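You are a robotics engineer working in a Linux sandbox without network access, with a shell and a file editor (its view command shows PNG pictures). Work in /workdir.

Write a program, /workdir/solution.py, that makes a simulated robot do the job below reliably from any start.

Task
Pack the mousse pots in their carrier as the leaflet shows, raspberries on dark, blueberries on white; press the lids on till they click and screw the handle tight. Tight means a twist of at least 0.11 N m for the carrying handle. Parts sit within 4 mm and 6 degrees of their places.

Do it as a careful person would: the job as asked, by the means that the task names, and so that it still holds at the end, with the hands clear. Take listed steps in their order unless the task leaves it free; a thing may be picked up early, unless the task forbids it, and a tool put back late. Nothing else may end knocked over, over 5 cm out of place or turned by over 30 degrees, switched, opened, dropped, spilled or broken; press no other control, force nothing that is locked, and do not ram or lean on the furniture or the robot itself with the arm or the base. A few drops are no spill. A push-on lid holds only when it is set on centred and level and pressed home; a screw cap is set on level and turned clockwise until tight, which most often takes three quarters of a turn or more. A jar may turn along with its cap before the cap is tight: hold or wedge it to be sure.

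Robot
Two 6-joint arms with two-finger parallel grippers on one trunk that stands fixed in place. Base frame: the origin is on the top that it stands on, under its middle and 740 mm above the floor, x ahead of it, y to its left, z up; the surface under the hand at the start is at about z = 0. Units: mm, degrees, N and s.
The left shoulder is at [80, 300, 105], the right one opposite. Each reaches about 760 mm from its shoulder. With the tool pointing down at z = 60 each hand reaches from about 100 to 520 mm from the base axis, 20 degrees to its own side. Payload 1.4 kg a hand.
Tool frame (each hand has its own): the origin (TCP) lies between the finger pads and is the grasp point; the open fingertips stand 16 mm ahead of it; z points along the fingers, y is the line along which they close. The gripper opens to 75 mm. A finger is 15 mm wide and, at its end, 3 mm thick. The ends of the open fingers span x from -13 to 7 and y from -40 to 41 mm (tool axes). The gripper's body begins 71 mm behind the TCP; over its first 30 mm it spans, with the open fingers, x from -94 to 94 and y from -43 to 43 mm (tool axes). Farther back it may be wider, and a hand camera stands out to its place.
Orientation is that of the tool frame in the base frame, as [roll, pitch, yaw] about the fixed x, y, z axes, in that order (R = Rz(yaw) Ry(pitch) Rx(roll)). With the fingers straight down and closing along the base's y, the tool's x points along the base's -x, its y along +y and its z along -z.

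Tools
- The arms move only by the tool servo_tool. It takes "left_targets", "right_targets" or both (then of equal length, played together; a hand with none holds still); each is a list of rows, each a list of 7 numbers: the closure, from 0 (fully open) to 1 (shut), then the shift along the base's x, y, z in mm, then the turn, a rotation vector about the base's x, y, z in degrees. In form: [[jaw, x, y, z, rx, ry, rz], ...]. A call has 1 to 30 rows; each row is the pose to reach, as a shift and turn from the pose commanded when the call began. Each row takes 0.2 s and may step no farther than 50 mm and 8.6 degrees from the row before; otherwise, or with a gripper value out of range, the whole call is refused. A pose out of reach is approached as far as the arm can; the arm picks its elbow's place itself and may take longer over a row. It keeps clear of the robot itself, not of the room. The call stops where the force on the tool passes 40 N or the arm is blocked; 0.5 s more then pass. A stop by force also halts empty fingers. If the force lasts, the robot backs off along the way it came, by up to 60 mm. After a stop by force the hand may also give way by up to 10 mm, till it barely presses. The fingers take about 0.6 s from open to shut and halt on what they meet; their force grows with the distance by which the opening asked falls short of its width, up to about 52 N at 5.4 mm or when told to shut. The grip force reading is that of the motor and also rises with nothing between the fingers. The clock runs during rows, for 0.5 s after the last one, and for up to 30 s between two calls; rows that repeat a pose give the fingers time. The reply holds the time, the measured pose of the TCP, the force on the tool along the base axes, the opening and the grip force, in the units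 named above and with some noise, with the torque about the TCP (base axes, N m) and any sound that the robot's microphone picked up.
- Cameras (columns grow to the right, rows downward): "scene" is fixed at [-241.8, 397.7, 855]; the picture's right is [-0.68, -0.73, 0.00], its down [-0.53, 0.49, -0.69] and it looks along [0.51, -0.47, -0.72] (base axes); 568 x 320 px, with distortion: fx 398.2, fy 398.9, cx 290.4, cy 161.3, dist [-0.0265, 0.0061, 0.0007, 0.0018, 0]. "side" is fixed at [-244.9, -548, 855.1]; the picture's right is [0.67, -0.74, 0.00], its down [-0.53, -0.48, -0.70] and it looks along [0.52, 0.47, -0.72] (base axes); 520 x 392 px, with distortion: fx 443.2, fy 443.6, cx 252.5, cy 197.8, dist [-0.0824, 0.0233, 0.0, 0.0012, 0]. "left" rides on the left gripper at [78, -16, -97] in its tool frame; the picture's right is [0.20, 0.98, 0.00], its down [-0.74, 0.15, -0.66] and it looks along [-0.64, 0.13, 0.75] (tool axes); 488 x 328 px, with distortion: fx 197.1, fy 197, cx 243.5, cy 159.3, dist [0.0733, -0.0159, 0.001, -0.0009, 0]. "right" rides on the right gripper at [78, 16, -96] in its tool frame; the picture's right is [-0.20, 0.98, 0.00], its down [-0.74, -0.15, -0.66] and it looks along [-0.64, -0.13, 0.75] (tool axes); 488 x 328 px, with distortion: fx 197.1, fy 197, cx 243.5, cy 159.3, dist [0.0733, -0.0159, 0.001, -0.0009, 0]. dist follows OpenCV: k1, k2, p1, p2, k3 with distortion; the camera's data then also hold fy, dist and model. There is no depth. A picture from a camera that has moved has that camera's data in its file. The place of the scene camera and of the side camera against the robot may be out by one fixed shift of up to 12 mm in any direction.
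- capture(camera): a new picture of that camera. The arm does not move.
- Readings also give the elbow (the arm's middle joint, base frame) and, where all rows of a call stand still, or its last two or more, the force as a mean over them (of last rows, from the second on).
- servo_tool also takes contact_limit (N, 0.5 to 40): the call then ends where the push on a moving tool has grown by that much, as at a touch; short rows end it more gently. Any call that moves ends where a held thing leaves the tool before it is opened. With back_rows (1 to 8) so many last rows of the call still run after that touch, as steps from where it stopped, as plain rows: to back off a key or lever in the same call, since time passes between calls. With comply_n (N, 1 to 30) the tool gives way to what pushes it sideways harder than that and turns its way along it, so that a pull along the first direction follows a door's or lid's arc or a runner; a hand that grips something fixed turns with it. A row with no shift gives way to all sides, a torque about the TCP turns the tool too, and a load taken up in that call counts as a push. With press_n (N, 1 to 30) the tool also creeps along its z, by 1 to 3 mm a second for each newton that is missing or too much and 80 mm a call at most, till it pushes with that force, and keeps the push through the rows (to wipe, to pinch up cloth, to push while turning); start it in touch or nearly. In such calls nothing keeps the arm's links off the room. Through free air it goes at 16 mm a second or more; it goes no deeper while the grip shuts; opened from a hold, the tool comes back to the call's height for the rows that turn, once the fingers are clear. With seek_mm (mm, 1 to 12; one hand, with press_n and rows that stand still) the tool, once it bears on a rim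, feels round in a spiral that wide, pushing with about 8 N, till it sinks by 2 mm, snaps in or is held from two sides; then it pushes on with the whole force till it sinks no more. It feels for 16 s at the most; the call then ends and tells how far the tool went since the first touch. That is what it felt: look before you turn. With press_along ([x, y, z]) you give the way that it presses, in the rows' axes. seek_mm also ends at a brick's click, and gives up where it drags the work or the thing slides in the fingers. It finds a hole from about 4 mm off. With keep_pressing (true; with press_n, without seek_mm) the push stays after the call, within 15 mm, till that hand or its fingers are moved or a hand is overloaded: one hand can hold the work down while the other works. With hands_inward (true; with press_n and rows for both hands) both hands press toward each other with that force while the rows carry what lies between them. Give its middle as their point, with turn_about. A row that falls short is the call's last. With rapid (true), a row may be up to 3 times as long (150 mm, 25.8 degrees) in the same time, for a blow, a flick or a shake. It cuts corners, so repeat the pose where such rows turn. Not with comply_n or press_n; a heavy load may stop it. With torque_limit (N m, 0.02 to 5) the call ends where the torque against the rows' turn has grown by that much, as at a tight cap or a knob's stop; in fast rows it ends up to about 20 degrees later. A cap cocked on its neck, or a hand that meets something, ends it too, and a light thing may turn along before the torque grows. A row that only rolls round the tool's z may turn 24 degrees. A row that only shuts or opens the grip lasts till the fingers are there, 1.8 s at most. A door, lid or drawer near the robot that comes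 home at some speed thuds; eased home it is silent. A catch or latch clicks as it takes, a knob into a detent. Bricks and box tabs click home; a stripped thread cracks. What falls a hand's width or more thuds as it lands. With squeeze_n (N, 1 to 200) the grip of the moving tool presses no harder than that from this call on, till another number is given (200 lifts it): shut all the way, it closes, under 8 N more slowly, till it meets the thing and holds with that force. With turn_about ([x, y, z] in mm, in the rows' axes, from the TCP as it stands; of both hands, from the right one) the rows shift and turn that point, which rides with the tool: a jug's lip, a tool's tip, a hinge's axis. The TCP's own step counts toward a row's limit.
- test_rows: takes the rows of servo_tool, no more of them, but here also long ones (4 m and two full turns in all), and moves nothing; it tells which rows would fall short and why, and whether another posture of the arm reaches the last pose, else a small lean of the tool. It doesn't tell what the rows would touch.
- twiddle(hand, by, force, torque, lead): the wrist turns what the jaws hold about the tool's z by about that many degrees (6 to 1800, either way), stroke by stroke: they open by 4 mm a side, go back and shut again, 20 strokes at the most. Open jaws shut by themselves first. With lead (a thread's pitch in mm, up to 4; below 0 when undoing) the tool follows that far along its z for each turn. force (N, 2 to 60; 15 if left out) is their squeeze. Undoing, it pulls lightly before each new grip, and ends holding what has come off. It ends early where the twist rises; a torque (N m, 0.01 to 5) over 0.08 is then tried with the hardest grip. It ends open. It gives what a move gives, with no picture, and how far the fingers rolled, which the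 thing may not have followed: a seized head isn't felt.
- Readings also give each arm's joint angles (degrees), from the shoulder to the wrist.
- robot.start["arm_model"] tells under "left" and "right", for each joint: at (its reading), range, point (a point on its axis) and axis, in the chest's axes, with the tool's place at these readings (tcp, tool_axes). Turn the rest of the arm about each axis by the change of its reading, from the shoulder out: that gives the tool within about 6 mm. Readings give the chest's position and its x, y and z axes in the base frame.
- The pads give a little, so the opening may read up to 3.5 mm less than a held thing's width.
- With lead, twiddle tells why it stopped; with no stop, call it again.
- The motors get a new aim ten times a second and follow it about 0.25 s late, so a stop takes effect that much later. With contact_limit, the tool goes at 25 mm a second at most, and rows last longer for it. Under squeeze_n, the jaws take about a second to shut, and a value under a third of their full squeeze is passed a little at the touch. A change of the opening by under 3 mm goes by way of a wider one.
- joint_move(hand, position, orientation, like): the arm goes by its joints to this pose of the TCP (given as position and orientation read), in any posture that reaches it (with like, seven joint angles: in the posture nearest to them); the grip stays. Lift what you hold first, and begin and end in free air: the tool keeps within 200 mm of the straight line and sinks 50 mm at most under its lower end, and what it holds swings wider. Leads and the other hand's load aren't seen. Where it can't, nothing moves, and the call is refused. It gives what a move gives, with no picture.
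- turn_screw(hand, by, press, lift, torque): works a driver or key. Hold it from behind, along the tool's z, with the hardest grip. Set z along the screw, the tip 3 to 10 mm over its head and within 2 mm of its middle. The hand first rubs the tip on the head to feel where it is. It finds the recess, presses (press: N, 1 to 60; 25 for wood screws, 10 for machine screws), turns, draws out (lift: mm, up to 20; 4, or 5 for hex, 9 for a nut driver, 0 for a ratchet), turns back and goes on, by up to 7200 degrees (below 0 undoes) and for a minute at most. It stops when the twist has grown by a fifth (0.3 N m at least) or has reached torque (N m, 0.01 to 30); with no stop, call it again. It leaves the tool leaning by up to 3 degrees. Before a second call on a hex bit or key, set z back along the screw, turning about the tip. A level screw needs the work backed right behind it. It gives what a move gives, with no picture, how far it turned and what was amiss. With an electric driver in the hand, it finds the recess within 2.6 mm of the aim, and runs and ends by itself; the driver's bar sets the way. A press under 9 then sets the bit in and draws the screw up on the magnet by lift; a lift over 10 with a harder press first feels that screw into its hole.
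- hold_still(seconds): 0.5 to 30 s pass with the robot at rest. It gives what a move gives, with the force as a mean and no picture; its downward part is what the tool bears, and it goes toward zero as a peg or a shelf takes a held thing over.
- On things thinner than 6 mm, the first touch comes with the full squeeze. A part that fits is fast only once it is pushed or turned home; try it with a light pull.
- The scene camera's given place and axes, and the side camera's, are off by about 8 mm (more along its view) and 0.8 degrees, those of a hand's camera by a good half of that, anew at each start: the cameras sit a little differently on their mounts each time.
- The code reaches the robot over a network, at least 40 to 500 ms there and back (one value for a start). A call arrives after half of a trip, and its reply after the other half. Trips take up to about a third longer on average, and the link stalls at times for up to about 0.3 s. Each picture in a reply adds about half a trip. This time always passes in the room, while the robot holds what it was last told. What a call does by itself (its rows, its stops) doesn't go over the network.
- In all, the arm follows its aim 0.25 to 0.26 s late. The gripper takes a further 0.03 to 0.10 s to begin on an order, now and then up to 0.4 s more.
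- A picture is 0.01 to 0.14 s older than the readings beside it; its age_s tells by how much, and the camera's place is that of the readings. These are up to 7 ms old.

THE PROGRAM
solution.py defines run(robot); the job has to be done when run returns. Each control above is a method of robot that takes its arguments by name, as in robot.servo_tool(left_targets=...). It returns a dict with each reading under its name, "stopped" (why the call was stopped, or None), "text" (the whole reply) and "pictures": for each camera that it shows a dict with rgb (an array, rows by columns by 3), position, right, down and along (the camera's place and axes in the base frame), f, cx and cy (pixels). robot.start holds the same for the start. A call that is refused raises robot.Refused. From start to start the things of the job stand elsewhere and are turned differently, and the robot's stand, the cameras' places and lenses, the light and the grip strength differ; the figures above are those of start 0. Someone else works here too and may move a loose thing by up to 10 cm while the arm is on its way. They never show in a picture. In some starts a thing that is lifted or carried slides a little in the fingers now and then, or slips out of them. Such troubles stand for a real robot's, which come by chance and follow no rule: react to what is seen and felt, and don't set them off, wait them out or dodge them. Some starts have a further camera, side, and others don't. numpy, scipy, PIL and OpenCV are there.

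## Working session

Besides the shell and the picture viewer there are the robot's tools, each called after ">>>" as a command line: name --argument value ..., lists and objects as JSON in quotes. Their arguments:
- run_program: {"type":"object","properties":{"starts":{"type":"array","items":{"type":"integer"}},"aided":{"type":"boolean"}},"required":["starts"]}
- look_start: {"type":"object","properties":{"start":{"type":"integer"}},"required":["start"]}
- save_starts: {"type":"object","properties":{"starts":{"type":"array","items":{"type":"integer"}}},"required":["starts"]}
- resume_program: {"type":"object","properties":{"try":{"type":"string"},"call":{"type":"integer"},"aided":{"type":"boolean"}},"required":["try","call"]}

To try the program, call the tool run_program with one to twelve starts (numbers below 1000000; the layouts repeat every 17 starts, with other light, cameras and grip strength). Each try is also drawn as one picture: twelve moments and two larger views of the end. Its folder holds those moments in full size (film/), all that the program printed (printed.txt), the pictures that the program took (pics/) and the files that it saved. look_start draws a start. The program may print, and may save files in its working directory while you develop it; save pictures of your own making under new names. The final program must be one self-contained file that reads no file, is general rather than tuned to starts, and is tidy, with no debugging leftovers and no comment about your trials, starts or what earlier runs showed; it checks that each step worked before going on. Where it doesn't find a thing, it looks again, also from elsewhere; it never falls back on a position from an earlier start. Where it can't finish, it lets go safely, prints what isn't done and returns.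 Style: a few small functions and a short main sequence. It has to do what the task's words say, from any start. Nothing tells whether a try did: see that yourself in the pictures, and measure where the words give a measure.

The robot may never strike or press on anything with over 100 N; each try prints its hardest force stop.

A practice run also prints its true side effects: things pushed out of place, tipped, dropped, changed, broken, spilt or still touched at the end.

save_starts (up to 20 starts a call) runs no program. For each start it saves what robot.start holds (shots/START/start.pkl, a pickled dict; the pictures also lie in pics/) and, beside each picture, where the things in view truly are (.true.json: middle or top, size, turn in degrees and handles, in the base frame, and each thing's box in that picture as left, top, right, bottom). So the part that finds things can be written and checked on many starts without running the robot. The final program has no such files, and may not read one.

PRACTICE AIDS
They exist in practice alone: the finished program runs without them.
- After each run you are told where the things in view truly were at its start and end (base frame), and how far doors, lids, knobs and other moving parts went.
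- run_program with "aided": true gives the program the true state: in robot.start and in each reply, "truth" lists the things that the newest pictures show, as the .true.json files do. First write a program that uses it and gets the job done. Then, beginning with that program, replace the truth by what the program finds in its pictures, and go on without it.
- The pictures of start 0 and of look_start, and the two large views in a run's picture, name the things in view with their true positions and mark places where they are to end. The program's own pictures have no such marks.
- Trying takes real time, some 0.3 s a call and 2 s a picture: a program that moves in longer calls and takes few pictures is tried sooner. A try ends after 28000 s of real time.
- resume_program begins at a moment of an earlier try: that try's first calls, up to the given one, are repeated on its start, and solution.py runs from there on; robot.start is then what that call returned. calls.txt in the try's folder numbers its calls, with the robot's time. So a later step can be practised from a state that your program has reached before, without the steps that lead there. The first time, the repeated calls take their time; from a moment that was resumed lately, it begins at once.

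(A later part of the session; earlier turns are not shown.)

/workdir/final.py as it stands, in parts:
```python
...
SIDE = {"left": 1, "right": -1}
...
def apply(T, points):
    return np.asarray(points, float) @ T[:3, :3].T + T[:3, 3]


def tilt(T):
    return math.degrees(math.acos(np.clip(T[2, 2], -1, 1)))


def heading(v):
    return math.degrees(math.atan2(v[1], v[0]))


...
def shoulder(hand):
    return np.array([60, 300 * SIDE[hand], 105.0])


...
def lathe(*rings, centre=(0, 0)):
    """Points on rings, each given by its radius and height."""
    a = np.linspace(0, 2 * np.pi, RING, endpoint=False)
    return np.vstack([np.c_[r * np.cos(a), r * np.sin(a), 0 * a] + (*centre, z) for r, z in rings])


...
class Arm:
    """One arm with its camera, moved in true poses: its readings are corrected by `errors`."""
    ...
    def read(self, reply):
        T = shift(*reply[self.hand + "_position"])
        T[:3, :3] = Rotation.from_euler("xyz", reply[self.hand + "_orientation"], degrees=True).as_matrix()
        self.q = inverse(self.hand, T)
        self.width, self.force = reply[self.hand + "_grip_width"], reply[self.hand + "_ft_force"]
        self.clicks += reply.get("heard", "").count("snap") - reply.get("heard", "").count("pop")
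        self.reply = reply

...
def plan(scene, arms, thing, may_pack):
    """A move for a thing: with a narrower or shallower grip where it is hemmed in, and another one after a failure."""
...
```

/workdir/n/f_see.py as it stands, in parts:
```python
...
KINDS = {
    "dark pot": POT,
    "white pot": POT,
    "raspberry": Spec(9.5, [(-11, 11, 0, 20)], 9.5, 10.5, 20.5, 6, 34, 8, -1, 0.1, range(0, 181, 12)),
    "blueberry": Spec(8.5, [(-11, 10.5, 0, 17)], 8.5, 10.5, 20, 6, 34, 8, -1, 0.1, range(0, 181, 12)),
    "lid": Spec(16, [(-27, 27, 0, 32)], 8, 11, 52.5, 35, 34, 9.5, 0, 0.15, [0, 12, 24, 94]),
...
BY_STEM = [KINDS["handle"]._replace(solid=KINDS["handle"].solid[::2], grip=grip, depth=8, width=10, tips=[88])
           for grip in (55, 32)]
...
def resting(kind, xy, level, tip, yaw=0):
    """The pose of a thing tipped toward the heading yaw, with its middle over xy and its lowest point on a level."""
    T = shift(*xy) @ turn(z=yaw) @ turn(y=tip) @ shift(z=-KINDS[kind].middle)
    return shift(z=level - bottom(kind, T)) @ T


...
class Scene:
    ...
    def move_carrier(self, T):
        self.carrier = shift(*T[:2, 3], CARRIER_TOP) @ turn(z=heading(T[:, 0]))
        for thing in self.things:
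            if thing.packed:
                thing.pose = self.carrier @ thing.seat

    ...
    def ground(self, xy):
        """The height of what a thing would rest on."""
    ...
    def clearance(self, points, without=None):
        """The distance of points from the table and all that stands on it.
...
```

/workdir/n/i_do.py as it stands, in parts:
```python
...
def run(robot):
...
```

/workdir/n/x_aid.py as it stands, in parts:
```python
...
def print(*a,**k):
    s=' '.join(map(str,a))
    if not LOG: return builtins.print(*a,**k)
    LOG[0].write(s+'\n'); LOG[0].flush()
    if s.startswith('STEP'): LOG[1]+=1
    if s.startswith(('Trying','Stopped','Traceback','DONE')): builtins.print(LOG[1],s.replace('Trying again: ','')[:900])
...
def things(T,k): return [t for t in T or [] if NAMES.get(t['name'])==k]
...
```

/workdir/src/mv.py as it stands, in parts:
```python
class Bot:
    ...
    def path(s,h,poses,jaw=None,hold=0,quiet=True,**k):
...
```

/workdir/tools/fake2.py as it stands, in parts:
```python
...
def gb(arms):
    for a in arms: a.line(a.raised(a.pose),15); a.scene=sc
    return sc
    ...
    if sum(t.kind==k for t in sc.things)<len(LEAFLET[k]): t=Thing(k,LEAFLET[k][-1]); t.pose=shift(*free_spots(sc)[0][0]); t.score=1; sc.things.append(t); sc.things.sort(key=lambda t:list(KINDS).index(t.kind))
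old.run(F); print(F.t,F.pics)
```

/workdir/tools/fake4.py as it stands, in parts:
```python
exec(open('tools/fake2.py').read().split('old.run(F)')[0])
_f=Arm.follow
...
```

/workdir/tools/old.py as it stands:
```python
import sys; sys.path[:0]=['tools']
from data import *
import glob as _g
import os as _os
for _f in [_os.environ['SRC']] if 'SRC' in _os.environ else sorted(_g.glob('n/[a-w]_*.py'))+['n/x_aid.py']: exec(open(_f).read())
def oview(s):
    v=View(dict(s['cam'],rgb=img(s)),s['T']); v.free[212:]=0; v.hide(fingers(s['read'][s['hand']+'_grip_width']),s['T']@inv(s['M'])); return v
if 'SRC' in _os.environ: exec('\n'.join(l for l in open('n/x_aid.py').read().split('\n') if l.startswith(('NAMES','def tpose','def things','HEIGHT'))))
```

>>> run_program --starts '[85001,85005,85007,85008,85011,85013,85015,85002,85009,85014,85006]'

```text
start 85001: the program ran to its end; ended at 1938 s after 1224 calls; force stops 0; side effects: none; picture: runs/033_start85001/film.png
truly, at the start (base frame, mm): pot carrier middle [364.0, -29.0, 33.0], turned 93.0 degrees; dark mousse pot middle [431.0, 106.0, 44.0], turned -89.0 degrees; raspberry middle [327.0, 149.0, 25.0], turned 2.0 degrees; white mousse pot middle [495.0, 216.0, 44.0], turned 14.0 degrees; blueberry middle [235.0, 22.0, 24.0], turned 38.0 degrees; white mousse pot middle [401.0, 333.0, 35.0], turned -94.0 degrees; blueberry middle [302.0, 342.0, 9.0], turned 35.0 degrees; dark mousse pot middle [220.0, 299.0, 44.0], turned -67.0 degrees; raspberry middle [156.0, 6.0, 10.0], turned -138.0 degrees; dome lid middle [248.0, -354.0, 31.0], turned 88.0 degrees; dome lid middle [456.0, -202.0, 31.0], turned -13.0 degrees; dome lid middle [380.0, -259.0, 31.0], turned 92.0 degrees; dome lid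 middle [198.0, -63.0, 31.0], turned -23.0 degrees; carrying handle middle [390.0, -350.0, 72.0], turned 26.0 degrees; maple board middle [353.0, -65.0, 8.0], turned -89.0 degrees; mousse pot leaflet middle [631.0, -115.0, 133.0], turned -90.0 degrees
truly, at the end (base frame, mm): pot carrier middle [364.0, -29.0, 33.0], turned 93.0 degrees; dark mousse pot middle [409.0, 23.0, 52.0], turned -87.0 degrees; raspberry middle [410.0, 24.0, 83.0], turned -6.0 degrees; white mousse pot middle [414.0, -76.0, 52.0], turned -25.0 degrees; blueberry middle [312.0, 20.0, 82.0], turned 52.0 degrees; white mousse pot middle [313.0, 18.0, 52.0], turned 141.0 degrees; blueberry middle [416.0, -76.0, 82.0], turned -21.0 degrees; dark mousse pot middle [316.0, -80.0, 52.0], turned -148.0 degrees; raspberry middle [317.0, -80.0, 83.0], turned -165.0 degrees; dome lid middle [316.0, -80.0, 89.0], turned 151.0 degrees; dome lid middle [313.0, 18.0, 89.0], turned 27.0 degrees; dome lid middle [409.0, 23.0, 89.0], turned 172.0 degrees; dome lid middle [414.0, -76.0, 89.0], turned -49.0 degrees; carrying handle middle [364.0, -29.0, 96.0], turned 77.0 degrees
Trying again: the raspberry is off its place.

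start 85005: the program ran to its end; ended at 2222 s after 1232 calls; force stops 0; side effects: none; picture: runs/033_start85005/film.png
truly, at the start (base frame, mm): pot carrier middle [229.0, 226.0, 33.0], turned -99.0 degrees; dark mousse pot middle [474.0, 367.0, 44.0], turned -50.0 degrees; raspberry middle [274.0, 532.0, 25.0], turned -116.0 degrees; white mousse pot middle [201.0, 401.0, 44.0], turned -108.0 degrees; blueberry middle [452.0, 582.0, 24.0], turned 124.0 degrees; white mousse pot middle [196.0, 677.0, 26.0], turned -168.0 degrees; dark mousse pot middle [391.0, 363.0, 44.0], turned -169.0 degrees; raspberry middle [355.0, 292.0, 25.0], turned 166.0 degrees; dome lid middle [481.0, 240.0, 31.0], turned -4.0 degrees; dome lid middle [373.0, -58.0, 31.0], turned 139.0 degrees; dome lid middle [556.0, -39.0, 16.0], turned 113.0 degrees; dome lid middle [179.0, -18.0, 26.0], turned 58.0 degrees; carrying handle middle [490.0, 59.0, 72.0], turned 81.0 degrees; maple board middle [353.0, 240.0, 8.0], turned -90.0 degrees; mousse pot leaflet middle [633.0, 241.0, 133.0], turned -89.0 degrees; walnut board middle [353.0, 240.0, -221.0], turned -90.0 degrees
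truly, at the end (base frame, mm): pot carrier middle [229.0, 226.0, 33.0], turned -100.0 degrees; dark mousse pot middle [171.0, 187.0, 52.0], turned -89.0 degrees; raspberry middle [172.0, 188.0, 83.0], turned 156.0 degrees; white mousse pot middle [190.0, 283.0, 52.0], turned -122.0 degrees; blueberry middle [190.0, 284.0, 82.0], turned 114.0 degrees; white mousse pot middle [268.0, 169.0, 52.0], turned 141.0 degrees; blueberry middle [268.0, 170.0, 82.0], turned -11.0 degrees; dark mousse pot middle [285.0, 267.0, 52.0], turned 170.0 degrees; raspberry middle [284.0, 267.0, 83.0], turned 156.0 degrees; dome lid middle [171.0, 187.0, 89.0], turned -33.0 degrees; dome lid middle [285.0, 267.0, 89.0], turned 179.0 degrees; dome lid middle [189.0, 283.0, 89.0], turned 126.0 degrees; dome lid middle [268.0, 169.0, 89.0], turned 64.0 degrees; carrying handle middle [229.0, 226.0, 96.0], turned 90.0 degrees

start 85007: the program ran to its end; ended at 1574 s after 1049 calls; force stops 0; side effects: none; picture: runs/033_start85007/film.png
truly, at the start (base frame, mm): pot carrier middle [268.0, -106.0, 33.0], turned 101.0 degrees; dark mousse pot middle [342.0, 110.0, 44.0], turned -150.0 degrees; raspberry middle [506.0, 194.0, 25.0], turned 170.0 degrees; white mousse pot middle [329.0, 289.0, 44.0], turned 150.0 degrees; blueberry middle [303.0, 37.0, 24.0], turned -15.0 degrees; white mousse pot middle [226.0, 35.0, 44.0], turned 178.0 degrees; blueberry middle [480.0, 272.0, 24.0], turned -157.0 degrees; dark mousse pot middle [221.0, 349.0, 29.0], turned 167.0 degrees; raspberry middle [347.0, 210.0, 25.0], turned -149.0 degrees; dome lid middle [541.0, -330.0, 24.0], turned -72.0 degrees; dome lid middle [373.0, -424.0, 31.0], turned -70.0 degrees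; dome lid middle [428.0, -52.0, 31.0], turned 101.0 degrees; dome lid middle [479.0, -150.0, 31.0], turned 126.0 degrees; carrying handle middle [334.0, -337.0, 72.0], turned -160.0 degrees; maple board middle [354.0, -75.0, 8.0], turned -89.0 degrees; mousse pot leaflet middle [640.0, -60.0, 133.0], turned -90.0 degrees
truly, at the end (base frame, mm): pot carrier middle [268.0, -106.0, 33.0], turned 101.0 degrees; dark mousse pot middle [228.0, -162.0, 52.0], turned 173.0 degrees; raspberry middle [227.0, -164.0, 83.0], turned 123.0 degrees; white mousse pot middle [325.0, -145.0, 52.0], turned 95.0 degrees; blueberry middle [325.0, -145.0, 82.0], turned -45.0 degrees; white mousse pot middle [210.0, -67.0, 52.0], turned 177.0 degrees; blueberry middle [211.0, -67.0, 82.0], turned 144.0 degrees; dark mousse pot middle [308.0, -47.0, 52.0], turned 77.0 degrees; raspberry middle [307.0, -47.0, 83.0], turned 170.0 degrees; dome lid middle [308.0, -47.0, 89.0], turned -39.0 degrees; dome lid middle [228.0, -162.0, 89.0], turned -15.0 degrees; dome lid middle [210.0, -67.0, 89.0], turned 131.0 degrees; dome lid middle [325.0, -145.0, 89.0], turned 135.0 degrees; carrying handle middle [268.0, -106.0, 96.0], turned -110.0 degrees

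start 85008: the program ran to its end; ended at 2106 s after 1522 calls; force stops 0; side effects: none; picture: runs/033_start85008/film.png
truly, at the start (base frame, mm): pot carrier middle [330.0, -92.0, 33.0], turned -87.0 degrees; dark mousse pot middle [392.0, 200.0, 44.0], turned 44.0 degrees; raspberry middle [341.0, 104.0, 25.0], turned -50.0 degrees; white mousse pot middle [559.0, 209.0, 26.0], turned 92.0 degrees; blueberry middle [203.0, 8.0, 24.0], turned 172.0 degrees; white mousse pot middle [219.0, 241.0, 44.0], turned -109.0 degrees; blueberry middle [353.0, 297.0, 10.0], turned 6.0 degrees; dark mousse pot middle [164.0, -87.0, 29.0], turned -138.0 degrees; raspberry middle [332.0, -242.0, 25.0], turned -51.0 degrees; dome lid middle [480.0, -245.0, 31.0], turned 7.0 degrees; dome lid middle [251.0, -335.0, 31.0], turned -55.0 degrees; dome lid middle [266.0, -234.0, 31.0], turned -22.0 degrees; dome lid middle [180.0, -225.0, 25.0], turned -7.0 degrees; carrying handle middle [510.0, -371.0, 72.0], turned 152.0 degrees; maple board middle [350.0, -91.0, 8.0], turned -87.0 degrees; mousse pot leaflet middle [652.0, -130.0, 133.0], turned -90.0 degrees
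truly, at the end (base frame, mm): pot carrier middle [329.0, -92.0, 33.0], turned -87.0 degrees; dark mousse pot middle [375.0, -40.0, 52.0], turned 15.0 degrees; raspberry middle [284.0, -142.0, 83.0], turned -72.0 degrees; white mousse pot middle [278.0, -44.0, 52.0], turned 171.0 degrees; blueberry middle [278.0, -44.0, 82.0], turned -22.0 degrees; white mousse pot middle [380.0, -139.0, 52.0], turned -136.0 degrees; blueberry middle [379.0, -137.0, 82.0], turned -136.0 degrees; dark mousse pot middle [282.0, -143.0, 52.0], turned -168.0 degrees; raspberry middle [376.0, -39.0, 83.0], turned -17.0 degrees; dome lid middle [278.0, -44.0, 89.0], turned 49.0 degrees; dome lid middle [375.0, -40.0, 89.0], turned 60.0 degrees; dome lid middle [282.0, -143.0, 89.0], turned -24.0 degrees; dome lid middle [380.0, -139.0, 89.0], turned 25.0 degrees; carrying handle middle [329.0, -92.0, 96.0], turned -154.0 degrees
Trying again: the fingers missed the white pot.
Trying again: the fingers missed the white pot.
Trying again: the blueberry is off its place.
Trying again: the blueberry is off its place.
Trying again: the lid is no longer where it was.

start 85011: the program ran to its end; ended at 2210 s after 1260 calls; force stops 0; side effects: none; picture: runs/033_start85011/film.png
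truly, at the start (base frame, mm): pot carrier middle [214.0, -72.0, 33.0], turned 153.0 degrees; dark mousse pot middle [353.0, 129.0, 44.0], turned 134.0 degrees; raspberry middle [500.0, 140.0, 25.0], turned -105.0 degrees; white mousse pot middle [444.0, 49.0, 44.0], turned 52.0 degrees; blueberry middle [361.0, 29.0, 24.0], turned -77.0 degrees; white mousse pot middle [385.0, 304.0, 44.0], turned -62.0 degrees; blueberry middle [264.0, 335.0, 9.0], turned -111.0 degrees; dark mousse pot middle [392.0, -41.0, 44.0], turned -150.0 degrees; raspberry middle [146.0, 120.0, 10.0], turned -90.0 degrees; dome lid middle [259.0, -405.0, 31.0], turned -37.0 degrees; dome lid middle [473.0, -216.0, 31.0], turned 42.0 degrees; dome lid middle [379.0, -260.0, 31.0], turned -135.0 degrees; dome lid middle [492.0, -125.0, 31.0], turned 148.0 degrees; carrying handle middle [335.0, -365.0, 31.0], turned -152.0 degrees; maple board middle [353.0, -60.0, 8.0], turned -90.0 degrees; mousse pot leaflet middle [640.0, -60.0, 133.0], turned -90.0 degrees
truly, at the end (base frame, mm): pot carrier middle [212.0, -71.0, 33.0], turned 153.0 degrees; dark mousse pot middle [190.0, -5.0, 52.0], turned 63.0 degrees; raspberry middle [232.0, -138.0, 83.0], turned -153.0 degrees; white mousse pot middle [277.0, -50.0, 52.0], turned 33.0 degrees; blueberry middle [144.0, -92.0, 82.0], turned -104.0 degrees; white mousse pot middle [145.0, -93.0, 52.0], turned -140.0 degrees; blueberry middle [274.0, -51.0, 82.0], turned 143.0 degrees; dark mousse pot middle [233.0, -136.0, 52.0], turned -148.0 degrees; raspberry middle [189.0, -7.0, 83.0], turned 169.0 degrees; dome lid middle [145.0, -93.0, 89.0], turned 42.0 degrees; dome lid middle [277.0, -50.0, 89.0], turned 74.0 degrees; dome lid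 middle [190.0, -5.0, 89.0], turned -76.0 degrees; dome lid middle [233.0, -136.0, 89.0], turned 166.0 degrees; carrying handle middle [212.0, -71.0, 96.0], turned 172.0 degrees
Trying again: the dark pot slipped out of the fingers.
Trying again: the handle slipped out of the fingers.

start 85013: the program ran to its end; ended at 3013 s after 2211 calls; force stops 0; side effects: none; picture: runs/033_start85013/film.png
truly, at the start (base frame, mm): pot carrier middle [395.0, -89.0, 33.0], turned -166.0 degrees; dark mousse pot middle [227.0, 302.0, 29.0], turned 86.0 degrees; raspberry middle [226.0, 66.0, 25.0], turned -166.0 degrees; white mousse pot middle [166.0, 229.0, 29.0], turned -91.0 degrees; blueberry middle [202.0, -180.0, 24.0], turned -129.0 degrees; white mousse pot middle [383.0, 231.0, 44.0], turned 87.0 degrees; blueberry middle [341.0, 116.0, 24.0], turned 108.0 degrees; dark mousse pot middle [305.0, 298.0, 29.0], turned -6.0 degrees; raspberry middle [211.0, -75.0, 25.0], turned -31.0 degrees; dome lid middle [179.0, -386.0, 26.0], turned 75.0 degrees; dome lid middle [245.0, -282.0, 31.0], turned 5.0 degrees; dome lid middle [459.0, -383.0, 31.0], turned 7.0 degrees; dome lid middle [354.0, -293.0, 31.0], turned 176.0 degrees; carrying handle middle [291.0, -469.0, 72.0], turned 52.0 degrees; maple board middle [353.0, -110.0, 8.0], turned -90.0 degrees; mousse pot leaflet middle [629.0, -94.0, 133.0], turned -91.0 degrees
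truly, at the end (base frame, mm): pot carrier middle [395.0, -89.0, 33.0], turned -166.0 degrees; dark mousse pot middle [335.0, -53.0, 52.0], turned 14.0 degrees; raspberry middle [335.0, -54.0, 83.0], turned 168.0 degrees; white mousse pot middle [431.0, -30.0, 52.0], turned -147.0 degrees; blueberry middle [358.0, -150.0, 82.0], turned -8.0 degrees; white mousse pot middle [359.0, -149.0, 52.0], turned 43.0 degrees; blueberry middle [432.0, -32.0, 82.0], turned 79.0 degrees; dark mousse pot middle [454.0, -126.0, 52.0], turned -21.0 degrees; raspberry middle [455.0, -126.0, 83.0], turned -67.0 degrees; dome lid middle [359.0, -149.0, 89.0], turned 86.0 degrees; dome lid middle [335.0, -53.0, 89.0], turned 64.0 degrees; dome lid middle [431.0, -30.0, 89.0], turned 47.0 degrees; dome lid middle [454.0, -126.0, 89.0], turned -157.0 degrees; carrying handle middle [249.0, -485.0, 23.0], turned 15.0 degrees
Trying again: the blueberry is off its place.
Trying again: the blueberry is off its place.
Trying again: the handle slipped out of the fingers.
Trying again: the handle slipped out of the fingers.
Trying again: a handle could not be packed.
Trying again: a handle could not be packed.
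Stopped: a handle could not be packed. Not done: packing a handle, tightening the handle.

start 85015: the program ran to its end; ended at 1772 s after 1187 calls; force stops 0; side effects: none; picture: runs/033_start85015/film.png
truly, at the start (base frame, mm): pot carrier middle [333.0, 39.0, 33.0], turned -90.0 degrees; dark mousse pot middle [214.0, 440.0, 35.0], turned 72.0 degrees; raspberry middle [498.0, 144.0, 25.0], turned 170.0 degrees; white mousse pot middle [168.0, 228.0, 29.0], turned 0.0 degrees; blueberry middle [370.0, 190.0, 24.0], turned -127.0 degrees; white mousse pot middle [385.0, 395.0, 44.0], turned -103.0 degrees; blueberry middle [529.0, 279.0, 9.0], turned -148.0 degrees; dark mousse pot middle [158.0, 315.0, 29.0], turned 70.0 degrees; raspberry middle [313.0, 443.0, 10.0], turned 118.0 degrees; dome lid middle [415.0, -304.0, 31.0], turned -161.0 degrees; dome lid middle [349.0, -181.0, 31.0], turned -166.0 degrees; dome lid middle [196.0, 60.0, 31.0], turned 91.0 degrees; dome lid middle [502.0, -268.0, 31.0], turned 18.0 degrees; carrying handle middle [165.0, -120.0, 57.0], turned 27.0 degrees; maple board middle [353.0, 39.0, 8.0], turned -90.0 degrees; mousse pot leaflet middle [630.0, 34.0, 133.0], turned -90.0 degrees
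truly, at the end (base frame, mm): pot carrier middle [332.0, 40.0, 33.0], turned -90.0 degrees; dark mousse pot middle [382.0, 88.0, 52.0], turned -22.0 degrees; raspberry middle [284.0, -8.0, 83.0], turned 126.0 degrees; white mousse pot middle [283.0, 89.0, 52.0], turned -34.0 degrees; blueberry middle [284.0, 90.0, 82.0], turned 141.0 degrees; white mousse pot middle [380.0, -10.0, 52.0], turned -160.0 degrees; blueberry middle [379.0, -11.0, 82.0], turned -177.0 degrees; dark mousse pot middle [284.0, -9.0, 52.0], turned -56.0 degrees; raspberry middle [383.0, 88.0, 83.0], turned 84.0 degrees; dome lid middle [380.0, -10.0, 89.0], turned -109.0 degrees; dome lid middle [284.0, -9.0, 89.0], turned -135.0 degrees; dome lid middle [382.0, 88.0, 89.0], turned 110.0 degrees; dome lid middle [283.0, 89.0, 89.0], turned 49.0 degrees; carrying handle middle [332.0, 40.0, 96.0], turned 67.0 degrees
Trying again: the raspberry is off its place.
Trying again: what looked like a raspberry is none.
Trying again: the blueberry is off its place.

start 85002: the program ran to its end; ended at 2878 s after 1713 calls; force stops 0; side effects: none; picture: runs/033_start85002/film.png
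truly, at the start (base frame, mm): pot carrier middle [235.0, -225.0, 33.0], turned 171.0 degrees; dark mousse pot middle [317.0, 129.0, 44.0], turned 83.0 degrees; raspberry middle [215.0, 31.0, 25.0], turned -115.0 degrees; white mousse pot middle [436.0, 299.0, 44.0], turned -44.0 degrees; blueberry middle [317.0, 258.0, 24.0], turned 3.0 degrees; white mousse pot middle [169.0, 257.0, 35.0], turned 38.0 degrees; blueberry middle [279.0, 345.0, 9.0], turned 45.0 degrees; dark mousse pot middle [141.0, 164.0, 26.0], turned 104.0 degrees; raspberry middle [494.0, -26.0, 25.0], turned 139.0 degrees; dome lid middle [203.0, -73.0, 31.0], turned 107.0 degrees; dome lid middle [346.0, -428.0, 31.0], turned 173.0 degrees; dome lid middle [487.0, -105.0, 31.0], turned 145.0 degrees; dome lid middle [239.0, -396.0, 31.0], turned -159.0 degrees; carrying handle middle [453.0, -223.0, 72.0], turned -17.0 degrees; maple board middle [358.0, -70.0, 8.0], turned -90.0 degrees; mousse pot leaflet middle [642.0, -60.0, 133.0], turned -90.0 degrees
truly, at the end (base frame, mm): pot carrier middle [235.0, -224.0, 33.0], turned 170.0 degrees; dark mousse pot middle [196.0, -167.0, 52.0], turned 43.0 degrees; raspberry middle [196.0, -166.0, 83.0], turned -135.0 degrees; white mousse pot middle [179.0, -264.0, 52.0], turned -149.0 degrees; blueberry middle [179.0, -263.0, 82.0], turned -107.0 degrees; white mousse pot middle [291.0, -183.0, 52.0], turned -156.0 degrees; blueberry middle [291.0, -183.0, 82.0], turned 21.0 degrees; dark mousse pot middle [275.0, -281.0, 52.0], turned -179.0 degrees; raspberry middle [276.0, -281.0, 83.0], turned 109.0 degrees; dome lid middle [275.0, -281.0, 89.0], turned 56.0 degrees; dome lid middle [179.0, -264.0, 89.0], turned -164.0 degrees;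 dome lid middle [196.0, -167.0, 89.0], turned 165.0 degrees; dome lid middle [291.0, -183.0, 89.0], turned -100.0 degrees; carrying handle middle [235.0, -224.0, 96.0], turned -20.0 degrees

start 85009: the program ran to its end; ended at 2611 s after 1918 calls; force stops 0; side effects: none; picture: runs/033_start85009/film.png
truly, at the start (base frame, mm): pot carrier middle [306.0, 5.0, 33.0], turned -180.0 degrees; dark mousse pot middle [336.0, 189.0, 44.0], turned -40.0 degrees; raspberry middle [177.0, 111.0, 10.0], turned 102.0 degrees; white mousse pot middle [130.0, 192.0, 26.0], turned -87.0 degrees; blueberry middle [265.0, 423.0, 10.0], turned -169.0 degrees; white mousse pot middle [372.0, 393.0, 44.0], turned -17.0 degrees; blueberry middle [166.0, 357.0, 9.0], turned 54.0 degrees; dark mousse pot middle [290.0, 337.0, 44.0], turned 119.0 degrees; raspberry middle [182.0, 305.0, 10.0], turned 121.0 degrees; dome lid middle [471.0, -122.0, 31.0], turned 152.0 degrees; dome lid middle [482.0, 28.0, 31.0], turned 79.0 degrees; dome lid middle [407.0, -319.0, 31.0], turned 83.0 degrees; dome lid middle [238.0, -130.0, 31.0], turned 103.0 degrees; carrying handle middle [479.0, -276.0, 72.0], turned 66.0 degrees; maple board middle [353.0, 40.0, 8.0], turned -90.0 degrees; mousse pot leaflet middle [636.0, 52.0, 133.0], turned -92.0 degrees
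truly, at the end (base frame, mm): pot carrier middle [306.0, 4.0, 33.0], turned -180.0 degrees; dark mousse pot middle [354.0, -44.0, 52.0], turned -76.0 degrees; raspberry middle [355.0, -43.0, 83.0], turned 62.0 degrees; white mousse pot middle [257.0, -45.0, 52.0], turned 87.0 degrees; blueberry middle [257.0, -44.0, 82.0], turned 57.0 degrees; white mousse pot middle [354.0, 53.0, 52.0], turned -164.0 degrees; blueberry middle [353.0, 53.0, 82.0], turned -31.0 degrees; dark mousse pot middle [257.0, 53.0, 52.0], turned 157.0 degrees; raspberry middle [256.0, 52.0, 83.0], turned -125.0 degrees; dome lid middle [354.0, -44.0, 89.0], turned 174.0 degrees; dome lid middle [354.0, 53.0, 89.0], turned 83.0 degrees; dome lid middle [257.0, -45.0, 89.0], turned 125.0 degrees; dome lid middle [257.0, 53.0, 89.0], turned 104.0 degrees; carrying handle middle [306.0, 4.0, 96.0], turned 119.0 degrees
Trying again: the dark pot slipped out of the fingers.
Trying again: the white pot slipped out of the fingers.
Trying again: the white pot slipped out of the fingers.
Trying again: the raspberry is off its place.
Trying again: the raspberry is off its place.

start 85014: the program ran to its end; ended at 1720 s after 1211 calls; force stops 0; side effects: none; picture: runs/033_start85014/film.png
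truly, at the start (base frame, mm): pot carrier middle [276.0, -62.0, 33.0], turned 173.0 degrees; dark mousse pot middle [488.0, 118.0, 44.0], turned -174.0 degrees; raspberry middle [323.0, 208.0, 25.0], turned 178.0 degrees; white mousse pot middle [336.0, 272.0, 44.0], turned -97.0 degrees; blueberry middle [521.0, 180.0, 10.0], turned 5.0 degrees; white mousse pot middle [121.0, 97.0, 26.0], turned 92.0 degrees; blueberry middle [274.0, 157.0, 24.0], turned -46.0 degrees; dark mousse pot middle [201.0, 236.0, 44.0], turned -77.0 degrees; raspberry middle [410.0, 194.0, 25.0], turned 30.0 degrees; dome lid middle [460.0, -73.0, 31.0], turned -71.0 degrees; dome lid middle [391.0, -327.0, 31.0], turned -119.0 degrees; dome lid middle [478.0, -166.0, 31.0], turned 75.0 degrees; dome lid middle [263.0, -234.0, 31.0], turned -51.0 degrees; carrying handle middle [186.0, -214.0, 72.0], turned -61.0 degrees; maple board middle [342.0, -77.0, 8.0], turned -92.0 degrees; mousse pot leaflet middle [650.0, -76.0, 133.0], turned -89.0 degrees
truly, at the end (base frame, mm): pot carrier middle [276.0, -61.0, 33.0], turned 174.0 degrees; dark mousse pot middle [318.0, -116.0, 52.0], turned 127.0 degrees; raspberry middle [319.0, -116.0, 83.0], turned 141.0 degrees; white mousse pot middle [329.0, -18.0, 52.0], turned -149.0 degrees; blueberry middle [328.0, -19.0, 82.0], turned -17.0 degrees; white mousse pot middle [221.0, -105.0, 52.0], turned -72.0 degrees; blueberry middle [222.0, -106.0, 82.0], turned -73.0 degrees; dark mousse pot middle [232.0, -7.0, 52.0], turned -134.0 degrees; raspberry middle [230.0, -8.0, 83.0], turned -17.0 degrees; dome lid middle [221.0, -105.0, 89.0], turned -68.0 degrees; dome lid middle [232.0, -7.0, 89.0], turned -53.0 degrees; dome lid middle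 [329.0, -18.0, 89.0], turned 99.0 degrees; dome lid middle [318.0, -116.0, 89.0], turned -47.0 degrees; carrying handle middle [276.0, -61.0, 96.0], turned -52.0 degrees
Trying again: what looked like a dark pot is none.
Trying again: the raspberry is off its place.

start 85006: the program ran to its end; ended at 2024 s after 1260 calls; force stops 0; side effects: none; picture: runs/033_start85006/film.png
truly, at the start (base frame, mm): pot carrier middle [333.0, 40.0, 33.0], turned -90.0 degrees; dark mousse pot middle [311.0, 439.0, 35.0], turned -8.0 degrees; raspberry middle [452.0, 246.0, 25.0], turned -174.0 degrees; white mousse pot middle [304.0, 335.0, 44.0], turned 89.0 degrees; blueberry middle [178.0, 150.0, 10.0], turned 67.0 degrees; white mousse pot middle [206.0, 252.0, 44.0], turned -91.0 degrees; blueberry middle [297.0, 263.0, 24.0], turned -16.0 degrees; dark mousse pot middle [167.0, 37.0, 29.0], turned 3.0 degrees; raspberry middle [470.0, 180.0, 25.0], turned 90.0 degrees; dome lid middle [494.0, -221.0, 31.0], turned -159.0 degrees; dome lid middle [175.0, -203.0, 25.0], turned 79.0 degrees; dome lid middle [281.0, -309.0, 31.0], turned 149.0 degrees; dome lid middle [395.0, -281.0, 31.0], turned 162.0 degrees; carrying handle middle [505.0, -15.0, 72.0], turned 156.0 degrees; maple board middle [353.0, 40.0, 8.0], turned -90.0 degrees; mousse pot leaflet middle [652.0, 35.0, 133.0], turned -90.0 degrees
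truly, at the end (base frame, mm): pot carrier middle [332.0, 40.0, 33.0], turned -90.0 degrees; dark mousse pot middle [283.0, -9.0, 52.0], turned -113.0 degrees; raspberry middle [381.0, 89.0, 83.0], turned 165.0 degrees; white mousse pot middle [381.0, -8.0, 52.0], turned 15.0 degrees; blueberry middle [382.0, -8.0, 82.0], turned -47.0 degrees; white mousse pot middle [283.0, 91.0, 52.0], turned -132.0 degrees; blueberry middle [284.0, 92.0, 82.0], turned -45.0 degrees; dark mousse pot middle [381.0, 90.0, 52.0], turned 43.0 degrees; raspberry middle [283.0, -9.0, 83.0], turned 49.0 degrees; dome lid middle [283.0, 91.0, 89.0], turned -111.0 degrees; dome lid middle [381.0, -8.0, 89.0], turned 177.0 degrees; dome lid middle [283.0, -9.0, 89.0], turned -163.0 degrees; dome lid middle [381.0, 90.0, 89.0], turned -143.0 degrees; carrying handle middle [332.0, 40.0, 96.0], turned 177.0 degrees
Trying again: what looked like a white pot is none.
Trying again: the raspberry is off its place.
```

```bash
cd /workdir && cp solution.py good_033.py && ls runs/033_start85013; tail -330 runs/033_start85013/calls.txt | cut -c1-200 | head -40; ls runs/033_start85013/pics | sort -n | tail -60 | grep png | tr '\n' ' '
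```

```text
calls.txt
film
film.png
pics
printed.txt
solution.py
1882 2547.1 s capture
1883 2550.4 s test_rows
1884 2550.7 s test_rows
1885 2551.0 s test_rows
1886 2553.5 s servo_tool
1887 2554.6 s hold_still
1888 2554.6 s capture
1889 2555.6 s servo_tool
1890 2558.0 s servo_tool
1891 2559.0 s servo_tool
1892 2560.7 s servo_tool
1893 2562.3 s servo_tool
1894 2562.6 s test_rows
1895 2564.0 s servo_tool
1896 2566.9 s servo_tool
1897 2568.3 s servo_tool
1898 2569.9 s servo_tool
1899 2570.8 s servo_tool
1900 2571.8 s servo_tool
1901 2572.8 s servo_tool
1902 2574.2 s servo_tool
1903 2576.8 s servo_tool
1904 2577.6 s test_rows
1905 2577.8 s test_rows
1906 2579.6 s servo_tool
1907 2580.6 s hold_still
1908 2580.7 s capture
1909 2581.6 s test_rows
1910 2581.8 s test_rows
1911 2584.0 s servo_tool
1912 2585.1 s hold_still
1913 2585.1 s capture
1914 2587.0 s test_rows
1915 2587.3 s test_rows
1916 2592.3 s servo_tool
1917 2593.3 s hold_still
1918 2593.3 s capture
1919 2595.7 s test_rows
1920 2596.0 s test_rows
1921 2602.6 s servo_tool
2037_right.png 2043_right.png 2049_right.png 2055_right.png 2073_right.png 2078_right.png 2083_right.png 2089_right.png 2094_right.png 2100_right.png 2125_right.png 2130_right.png 2135_right.png 2141_right.png 2147_right.png 2153_right.png 2171_right.png 2176_right.png 2181_right.png 2186_right.png 2192_right.png 2198_right.png 2220_right.png 2225_right.png 2230_right.png 2236_right.png 2241_right.png 2247_right.png 2279_right.png 2283_right.png 
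```

View /workdir/runs/033_start85013/film.png

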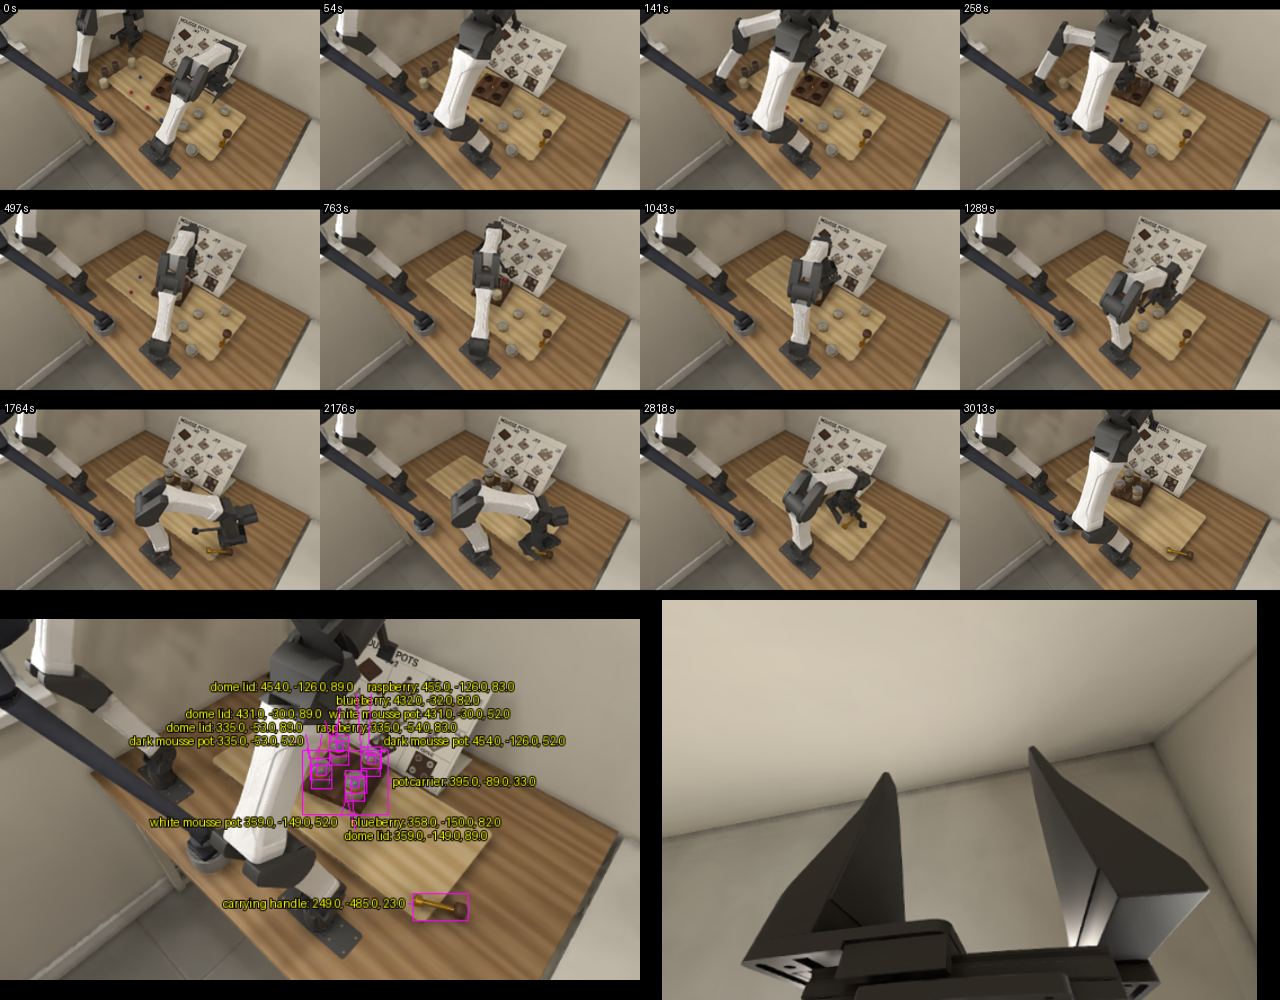

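```bash
cd /workdir && export OMP_NUM_THREADS=1 && cat > tools/pm.py <<'E'
# pm.py RUN a b [step] : montage of the program's pictures a..b (index in order) -> v/a.png
import sys,glob,cv2,numpy as np,os
fs=sorted([f for f in glob.glob(f'runs/{sys.argv[1]}/pics/*.png') if not os.path.basename(f).startswith('000_')],key=lambda f:int(os.path.basename(f).split('_')[0]))
caps=[l.split() for l in open(f'runs/{sys.argv[1]}/calls.txt') if 'capture' in l]
print(len(fs),len(caps))
idx=list(range(len(fs)))[slice(*map(int,sys.argv[2:]))] if ',' not in sys.argv[2] else list(map(int,sys.argv[2].strip(',').split(',')))
n=6 if len(idx)>12 else 3; W=1464//n; ims=[]
for i in idx:
    im=cv2.resize(cv2.imread(fs[i]),(W,W*328//488),interpolation=cv2.INTER_AREA); cv2.putText(im,f'{i} #{caps[i][0]} {caps[i][1]}',(3,14),0,.45,(0,255,255)); ims.append(im)
while len(ims)%n: ims.append(ims[0]*0)
cv2.imwrite('v/a.png',np.vstack([np.hstack(ims[i:i+n]) for i in range(0,len(ims),n)]))
E
rm -f v/a.png; grep capture runs/033_start85013/calls.txt | awk '$2>1500{printf "%d:%d ", NR-1,$2}'; python3 tools/pm.py 033_start85013 146 188
```

```text
151:1508 152:1538 153:1543 154:1549 155:1556 156:1568 157:1576 158:1604 159:1608 160:1616 161:1628 162:1638 163:1646 164:1672 165:1679 166:1694 167:1701 168:1712 169:1726 170:1737 171:1766 172:1771 173:1778 174:1786 175:1799 176:1808 177:1841 178:1845 179:1853 180:1865 181:1874 182:1881 183:1897 184:1903 185:1908 186:1913 187:1921 188:1932 189:1943 190:1949 191:1954 192:1963 193:1975 194:1985 195:1993 196:2022 197:2027 198:2036 199:2047 200:2058 201:2065 202:2092 203:2097 204:2105 205:2117 206:2127 207:2134 208:2163 209:2168 210:2177 211:2188 212:2198 213:2205 214:2230 215:2235 216:2243 217:2254 218:2265 219:2272 220:2301 221:2308 222:2314 223:2322 224:2335 225:2344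 226:2372 227:2376 228:2384 229:2396 230:2407 231:2416 232:2440 233:2445 234:2453 235:2465 236:2476 237:2483 238:2510 239:2515 240:2523 241:2536 242:2547 243:2554 244:2580 245:2585 246:2593 247:2605 248:2614 249:2620 250:2647 251:2652 252:2660 253:2672 254:2683 255:2692 256:2716 257:2721 258:2729 259:2741 260:2752 261:2759 262:2790 263:2794 264:2803 265:2814 266:2825 267:2831 268:2855 269:2862 270:2869 271:2876 272:2888 273:2896 274:2923 275:2927 276:2935 277:2946 278:2956 279:2963 280:3003 281:3006 282 282
```

View /workdir/v/a.png

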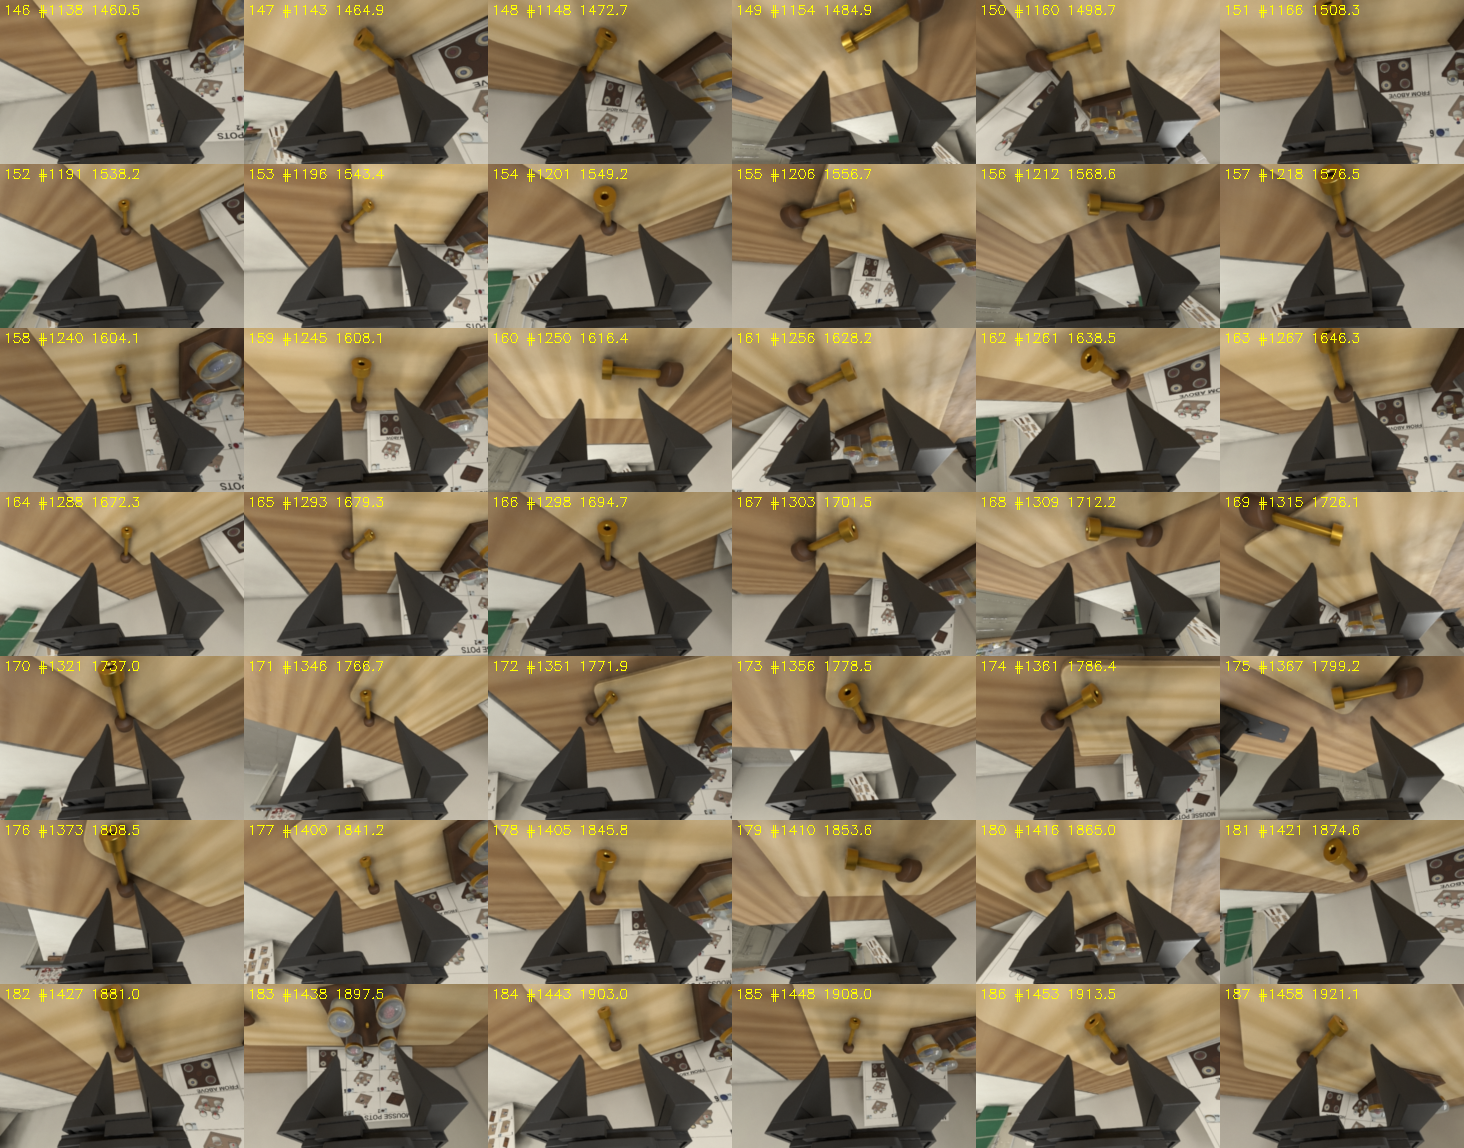

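```bash
cd /workdir && export OMP_NUM_THREADS=1 OPENBLAS_NUM_THREADS=1 && cat tools/j3.py | head -30; cat > tools/r1.py <<'E'
# r1.py LAYOUT KIND TIP N : chains of plans from random fallen poses
import sys,os,time; a=sys.argv[:]; sys.argv=a[:2]
exec(open('tools/fake2.py').read().split('old.run(F)')[0])
old.print=lambda *a,**k:None
kind,tip,N=a[2].replace('_',' '),float(a[3]),int(a[4])
arms=[Arm(F,h) for h in SIDE]; arms[0].other,arms[1].other=arms[::-1]; gb(arms)
thing=[t for t in sc.things if t.kind==kind][0]
for t in sc.things[:sc.things.index(thing)]: t.packed=True
sc.move_carrier(sc.carrier); rng=np.random.default_rng(int(a[5]) if len(a)>5 else 0); tot=0
for k in range(N):
    while 1:
        xy=np.r_[rng.uniform(150,520),sc.board[1,3]+rng.uniform(-420,420)]; yaw=360*k/N; lev=sc.ground(lathe((60,0),(30,0),centre=xy)[:,:2]); thing.pose=resting(kind,xy,lev.max(),tip,yaw)
        if lev.max()<20 and sc.clearance(apply(thing.pose,np.linspace((0,0,0),(0,0,KINDS[kind].solid[-1][3])))[None]+(0,0,15),thing).min()>26: break
    thing.attempts=thing.failures=0; o=f'{xy.round()} y{yaw:.0f}:'; t0=time.time()
    for i in range(5):
        thing.attempts+=1
        try: m=plan(sc,arms,thing,True)
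        except Trouble: o+=' NO WAY'; break
        thing.pose=m.goal; tot+=1
        o+=f" {m.arm.hand[0]}{'s'*(thing.spec in BY_STEM)} T{tilt(m.goal):.0f}"+(f"/{(heading(m.goal[:,2])-heading(m.goal[:3,3]-shoulder(m.arm.hand))+180)%360-180:.0f}" if tilt(m.goal)>30 else '')
        if m.final: o+=' OK'; break
        if tilt(m.goal)<30: o+=' up'; break
    else: o+=' LOOP'
    builtins.print(o,f'{time.time()-t0:.0f}s',flush=True)
builtins.print('moves',tot)
E
timeout 500 python3 tools/r1.py 13 handle 88 16
```

```text
from ds import *
import sys,time,json
from multiprocessing import Pool
cv2.setNumThreads(1)
class R:
    def __init__(s,n): s.start=pickle.load(open(f'shots/{n}/start.pkl','rb'))
    def test_rows(s,**k): return {'text':''}
def layout(n):
    T={}
    for f in glob.glob(f'shots/{n}/pics/*.true.json'):
        for t in json.load(open(f))['things']: T[(t['name'],tuple(t['centre']))]=t
    T=list(T.values()); sc=Scene.__new__(Scene); sc.carrier=tpose(things(T,'carrier')[0]); B=[t for t in T if 'board' in t['name']][0]; LF=[t for t in T if 'leaflet' in t['name']][0]['centre']
    sc.board=shift(*B['centre'][:2],15)@turn(z=B['yaw']+90); large=np.uint8((abs(GRID[...,1]-B['centre'][1])>540)|((GRID[...,0]>LF[0]-96)&(abs(GRID[...,1]-LF[1])<210+.3*(GRID[...,0]-540))))
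    large[(abs(GRID) < (470, 415)).all(-1)] = 0
    sc.room=CELL*(cv2.distanceTransform(1-large,cv2.DIST_L2,5)-cv2.distanceTransform(large,cv2.DIST_L2,5)); sc.things=[]
    for k in KINDS:
        for t,pl in zip(things(T,k),LEAFLET[k]):
            th=Thing(k,pl); c=apply(inv(sc.board),t['centre']); e=abs(c[:2])-(160,370); h=heading(sc.board[:3,:2]@(np.sign(c[:2])*(e==e.max())))
            if k=='handle' and t['tilt']>50: h=-62
            th.pose=shift(*t['centre'])@turn(z=h)@turn(y=t['tilt'])@shift(z=-t['size'][2]/2); th.score=1; sc.things.append(th)
    arms=[Arm(R(n),h) for h in SIDE]
    for a in arms: a.scene=sc; a.q=a.aim=PARKED
    return sc,arms
def one(n):
    import io,contextlib
    sc,arms=layout(n); o=io.StringIO(); W=WELLS
    with contextlib.redirect_stdout(o):
        for k,ws in(('dark pot',W[2:]),('white pot',W[:2]),('raspberry',W[2:]),('blueberry',W[:2]),('lid',W),('handle',[(0,0)])):
            for th,w in zip([t for t in sc.things if t.kind==k],ws):
                for i in range(5):
[ 386. -303.] y0: rs T88/-4 rs T88/-10 rs T88/4 rs T88/-10 rs T88/4 LOOP 5s
[ 165. -516.] y22: r T0 up 1s
[451. 237.] y45: ls T88/5 ls T88/-36 r T0 OK 3s
[374.  83.] y68: l T0 OK 1s
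[351. 255.] y90: ls T88/-175 l T0 OK 2s
[ 452. -528.] y112: r T0 OK 1s
[ 467. -502.] y135: r T0 OK 1s
[ 420. -382.] y158: r T0 OK 1s
[ 261. -175.] y180: r T0 OK 2s
[ 160. -426.] y202: r T0 up 1s
[519. 294.] y225: l T0 OK 1s
[200.  76.] y248: r T0 OK 1s
[ 344. -269.] y270: r T0 OK 1s
[330. 217.] y292: r T0 OK 1s
[ 361. -260.] y315: r T0 up 1s
[295. 218.] y338: ls T88/5 ls T88/-36 r T0 OK 3s
moves 25
```

```bash
cd /workdir && export OMP_NUM_THREADS=1 OPENBLAS_NUM_THREADS=1 && for a in "dark_pot 88" "lid 92" "lid 180" "dark_pot 180" "raspberry 110" "blueberry 111"; do echo "== $a"; timeout 500 python3 tools/r1.py 13 $a 10 | cut -d']' -f2 | tr '\n' '|'; echo; done
```

```text
== dark_pot 88
 y0: r T88/9 r T24 up 4s| y36: l T12 up 3s| y72: r T0 OK 1s| y108: r T0 OK 2s| y144: r T0 OK 1s| y180: l T12 up 2s| y216: r T0 OK 1s| y252: l T0 OK 1s| y288: r T24 up 1s| y324: r T88/-16 r T88/9 r T24 up 2s|moves 13|
== lid 92
 y0: r T24 up 3s| y36: l T0 OK 1s| y72: l T0 OK 1s| y108: l T0 OK 1s| y144: r T0 OK 1s| y180: r T0 OK 1s| y216: l T0 OK 1s| y252: r T0 OK 1s| y288: l T0 OK 1s| y324: r T0 OK 1s|moves 10|
== lid 180
 y0: r T94/85 r T0 OK 4s| y36: r T94/85 r T0 OK 4s| y72: r T94/-5 l T0 OK 3s| y108: l T94/98 l T0 OK 3s| y144: l T94/98 l T0 OK 4s| y180: l T94/98 l T0 OK 4s| y216: l T94/5 r T0 OK 4s| y252: l T94/5 r T0 OK 3s| y288: r T94/-114 r T0 OK 4s| y324: r T94/85 r T0 OK 2s|moves 20|
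== dark_pot 180
 y0: r T88/-16 r T88/9 r T24 up 4s| y36: r T88/-106 r T0 OK 3s| y72: l T88/85 l T0 up 6s| y108: l T88/85 l T0 up 6s| y144: l T88/85 l T0 up 6s| y180: r T88/-85 r T0 OK 2s| y216: l T88/1 r T0 OK 4s| y252: r T88/-85 r T0 OK 6s| y288: r T88/-106 r T0 OK 2s| y324: l T88/1 r T0 OK 3s|moves 21|
== raspberry 110
 y0: r T48/-5 r T0 up 8s| y36: r T48/-7 r T0 up 6s| y72: l T60/5 l T0 up 7s| y108: l T48/5 l T0 up 8s| y144: l T36/116 r T0 up 7s| y180: l T36/106 r T0 up 7s| y216: l T24 up 8s| y252: l T24 up 7s| y288: l T48/9 l T0 up 12s| y324: r T60/-5 r T12 up 9s|moves 18|
== blueberry 111
 y0: r T48/-5 r T0 up 8s| y36: r T60/-7 r T12 up 8s| y72: l T60/5 l T0 up 9s| y108: l T48/5 l T0 up 9s| y144: l T36/116 r T0 up 7s| y180: l T36/106 r T0 up 8s| y216: l T24 up 9s| y252: l T24 up 7s| y288: l T48/1 l T0 up 11s| y324: r T60/-5 l T0 up 10s|moves 18|
```

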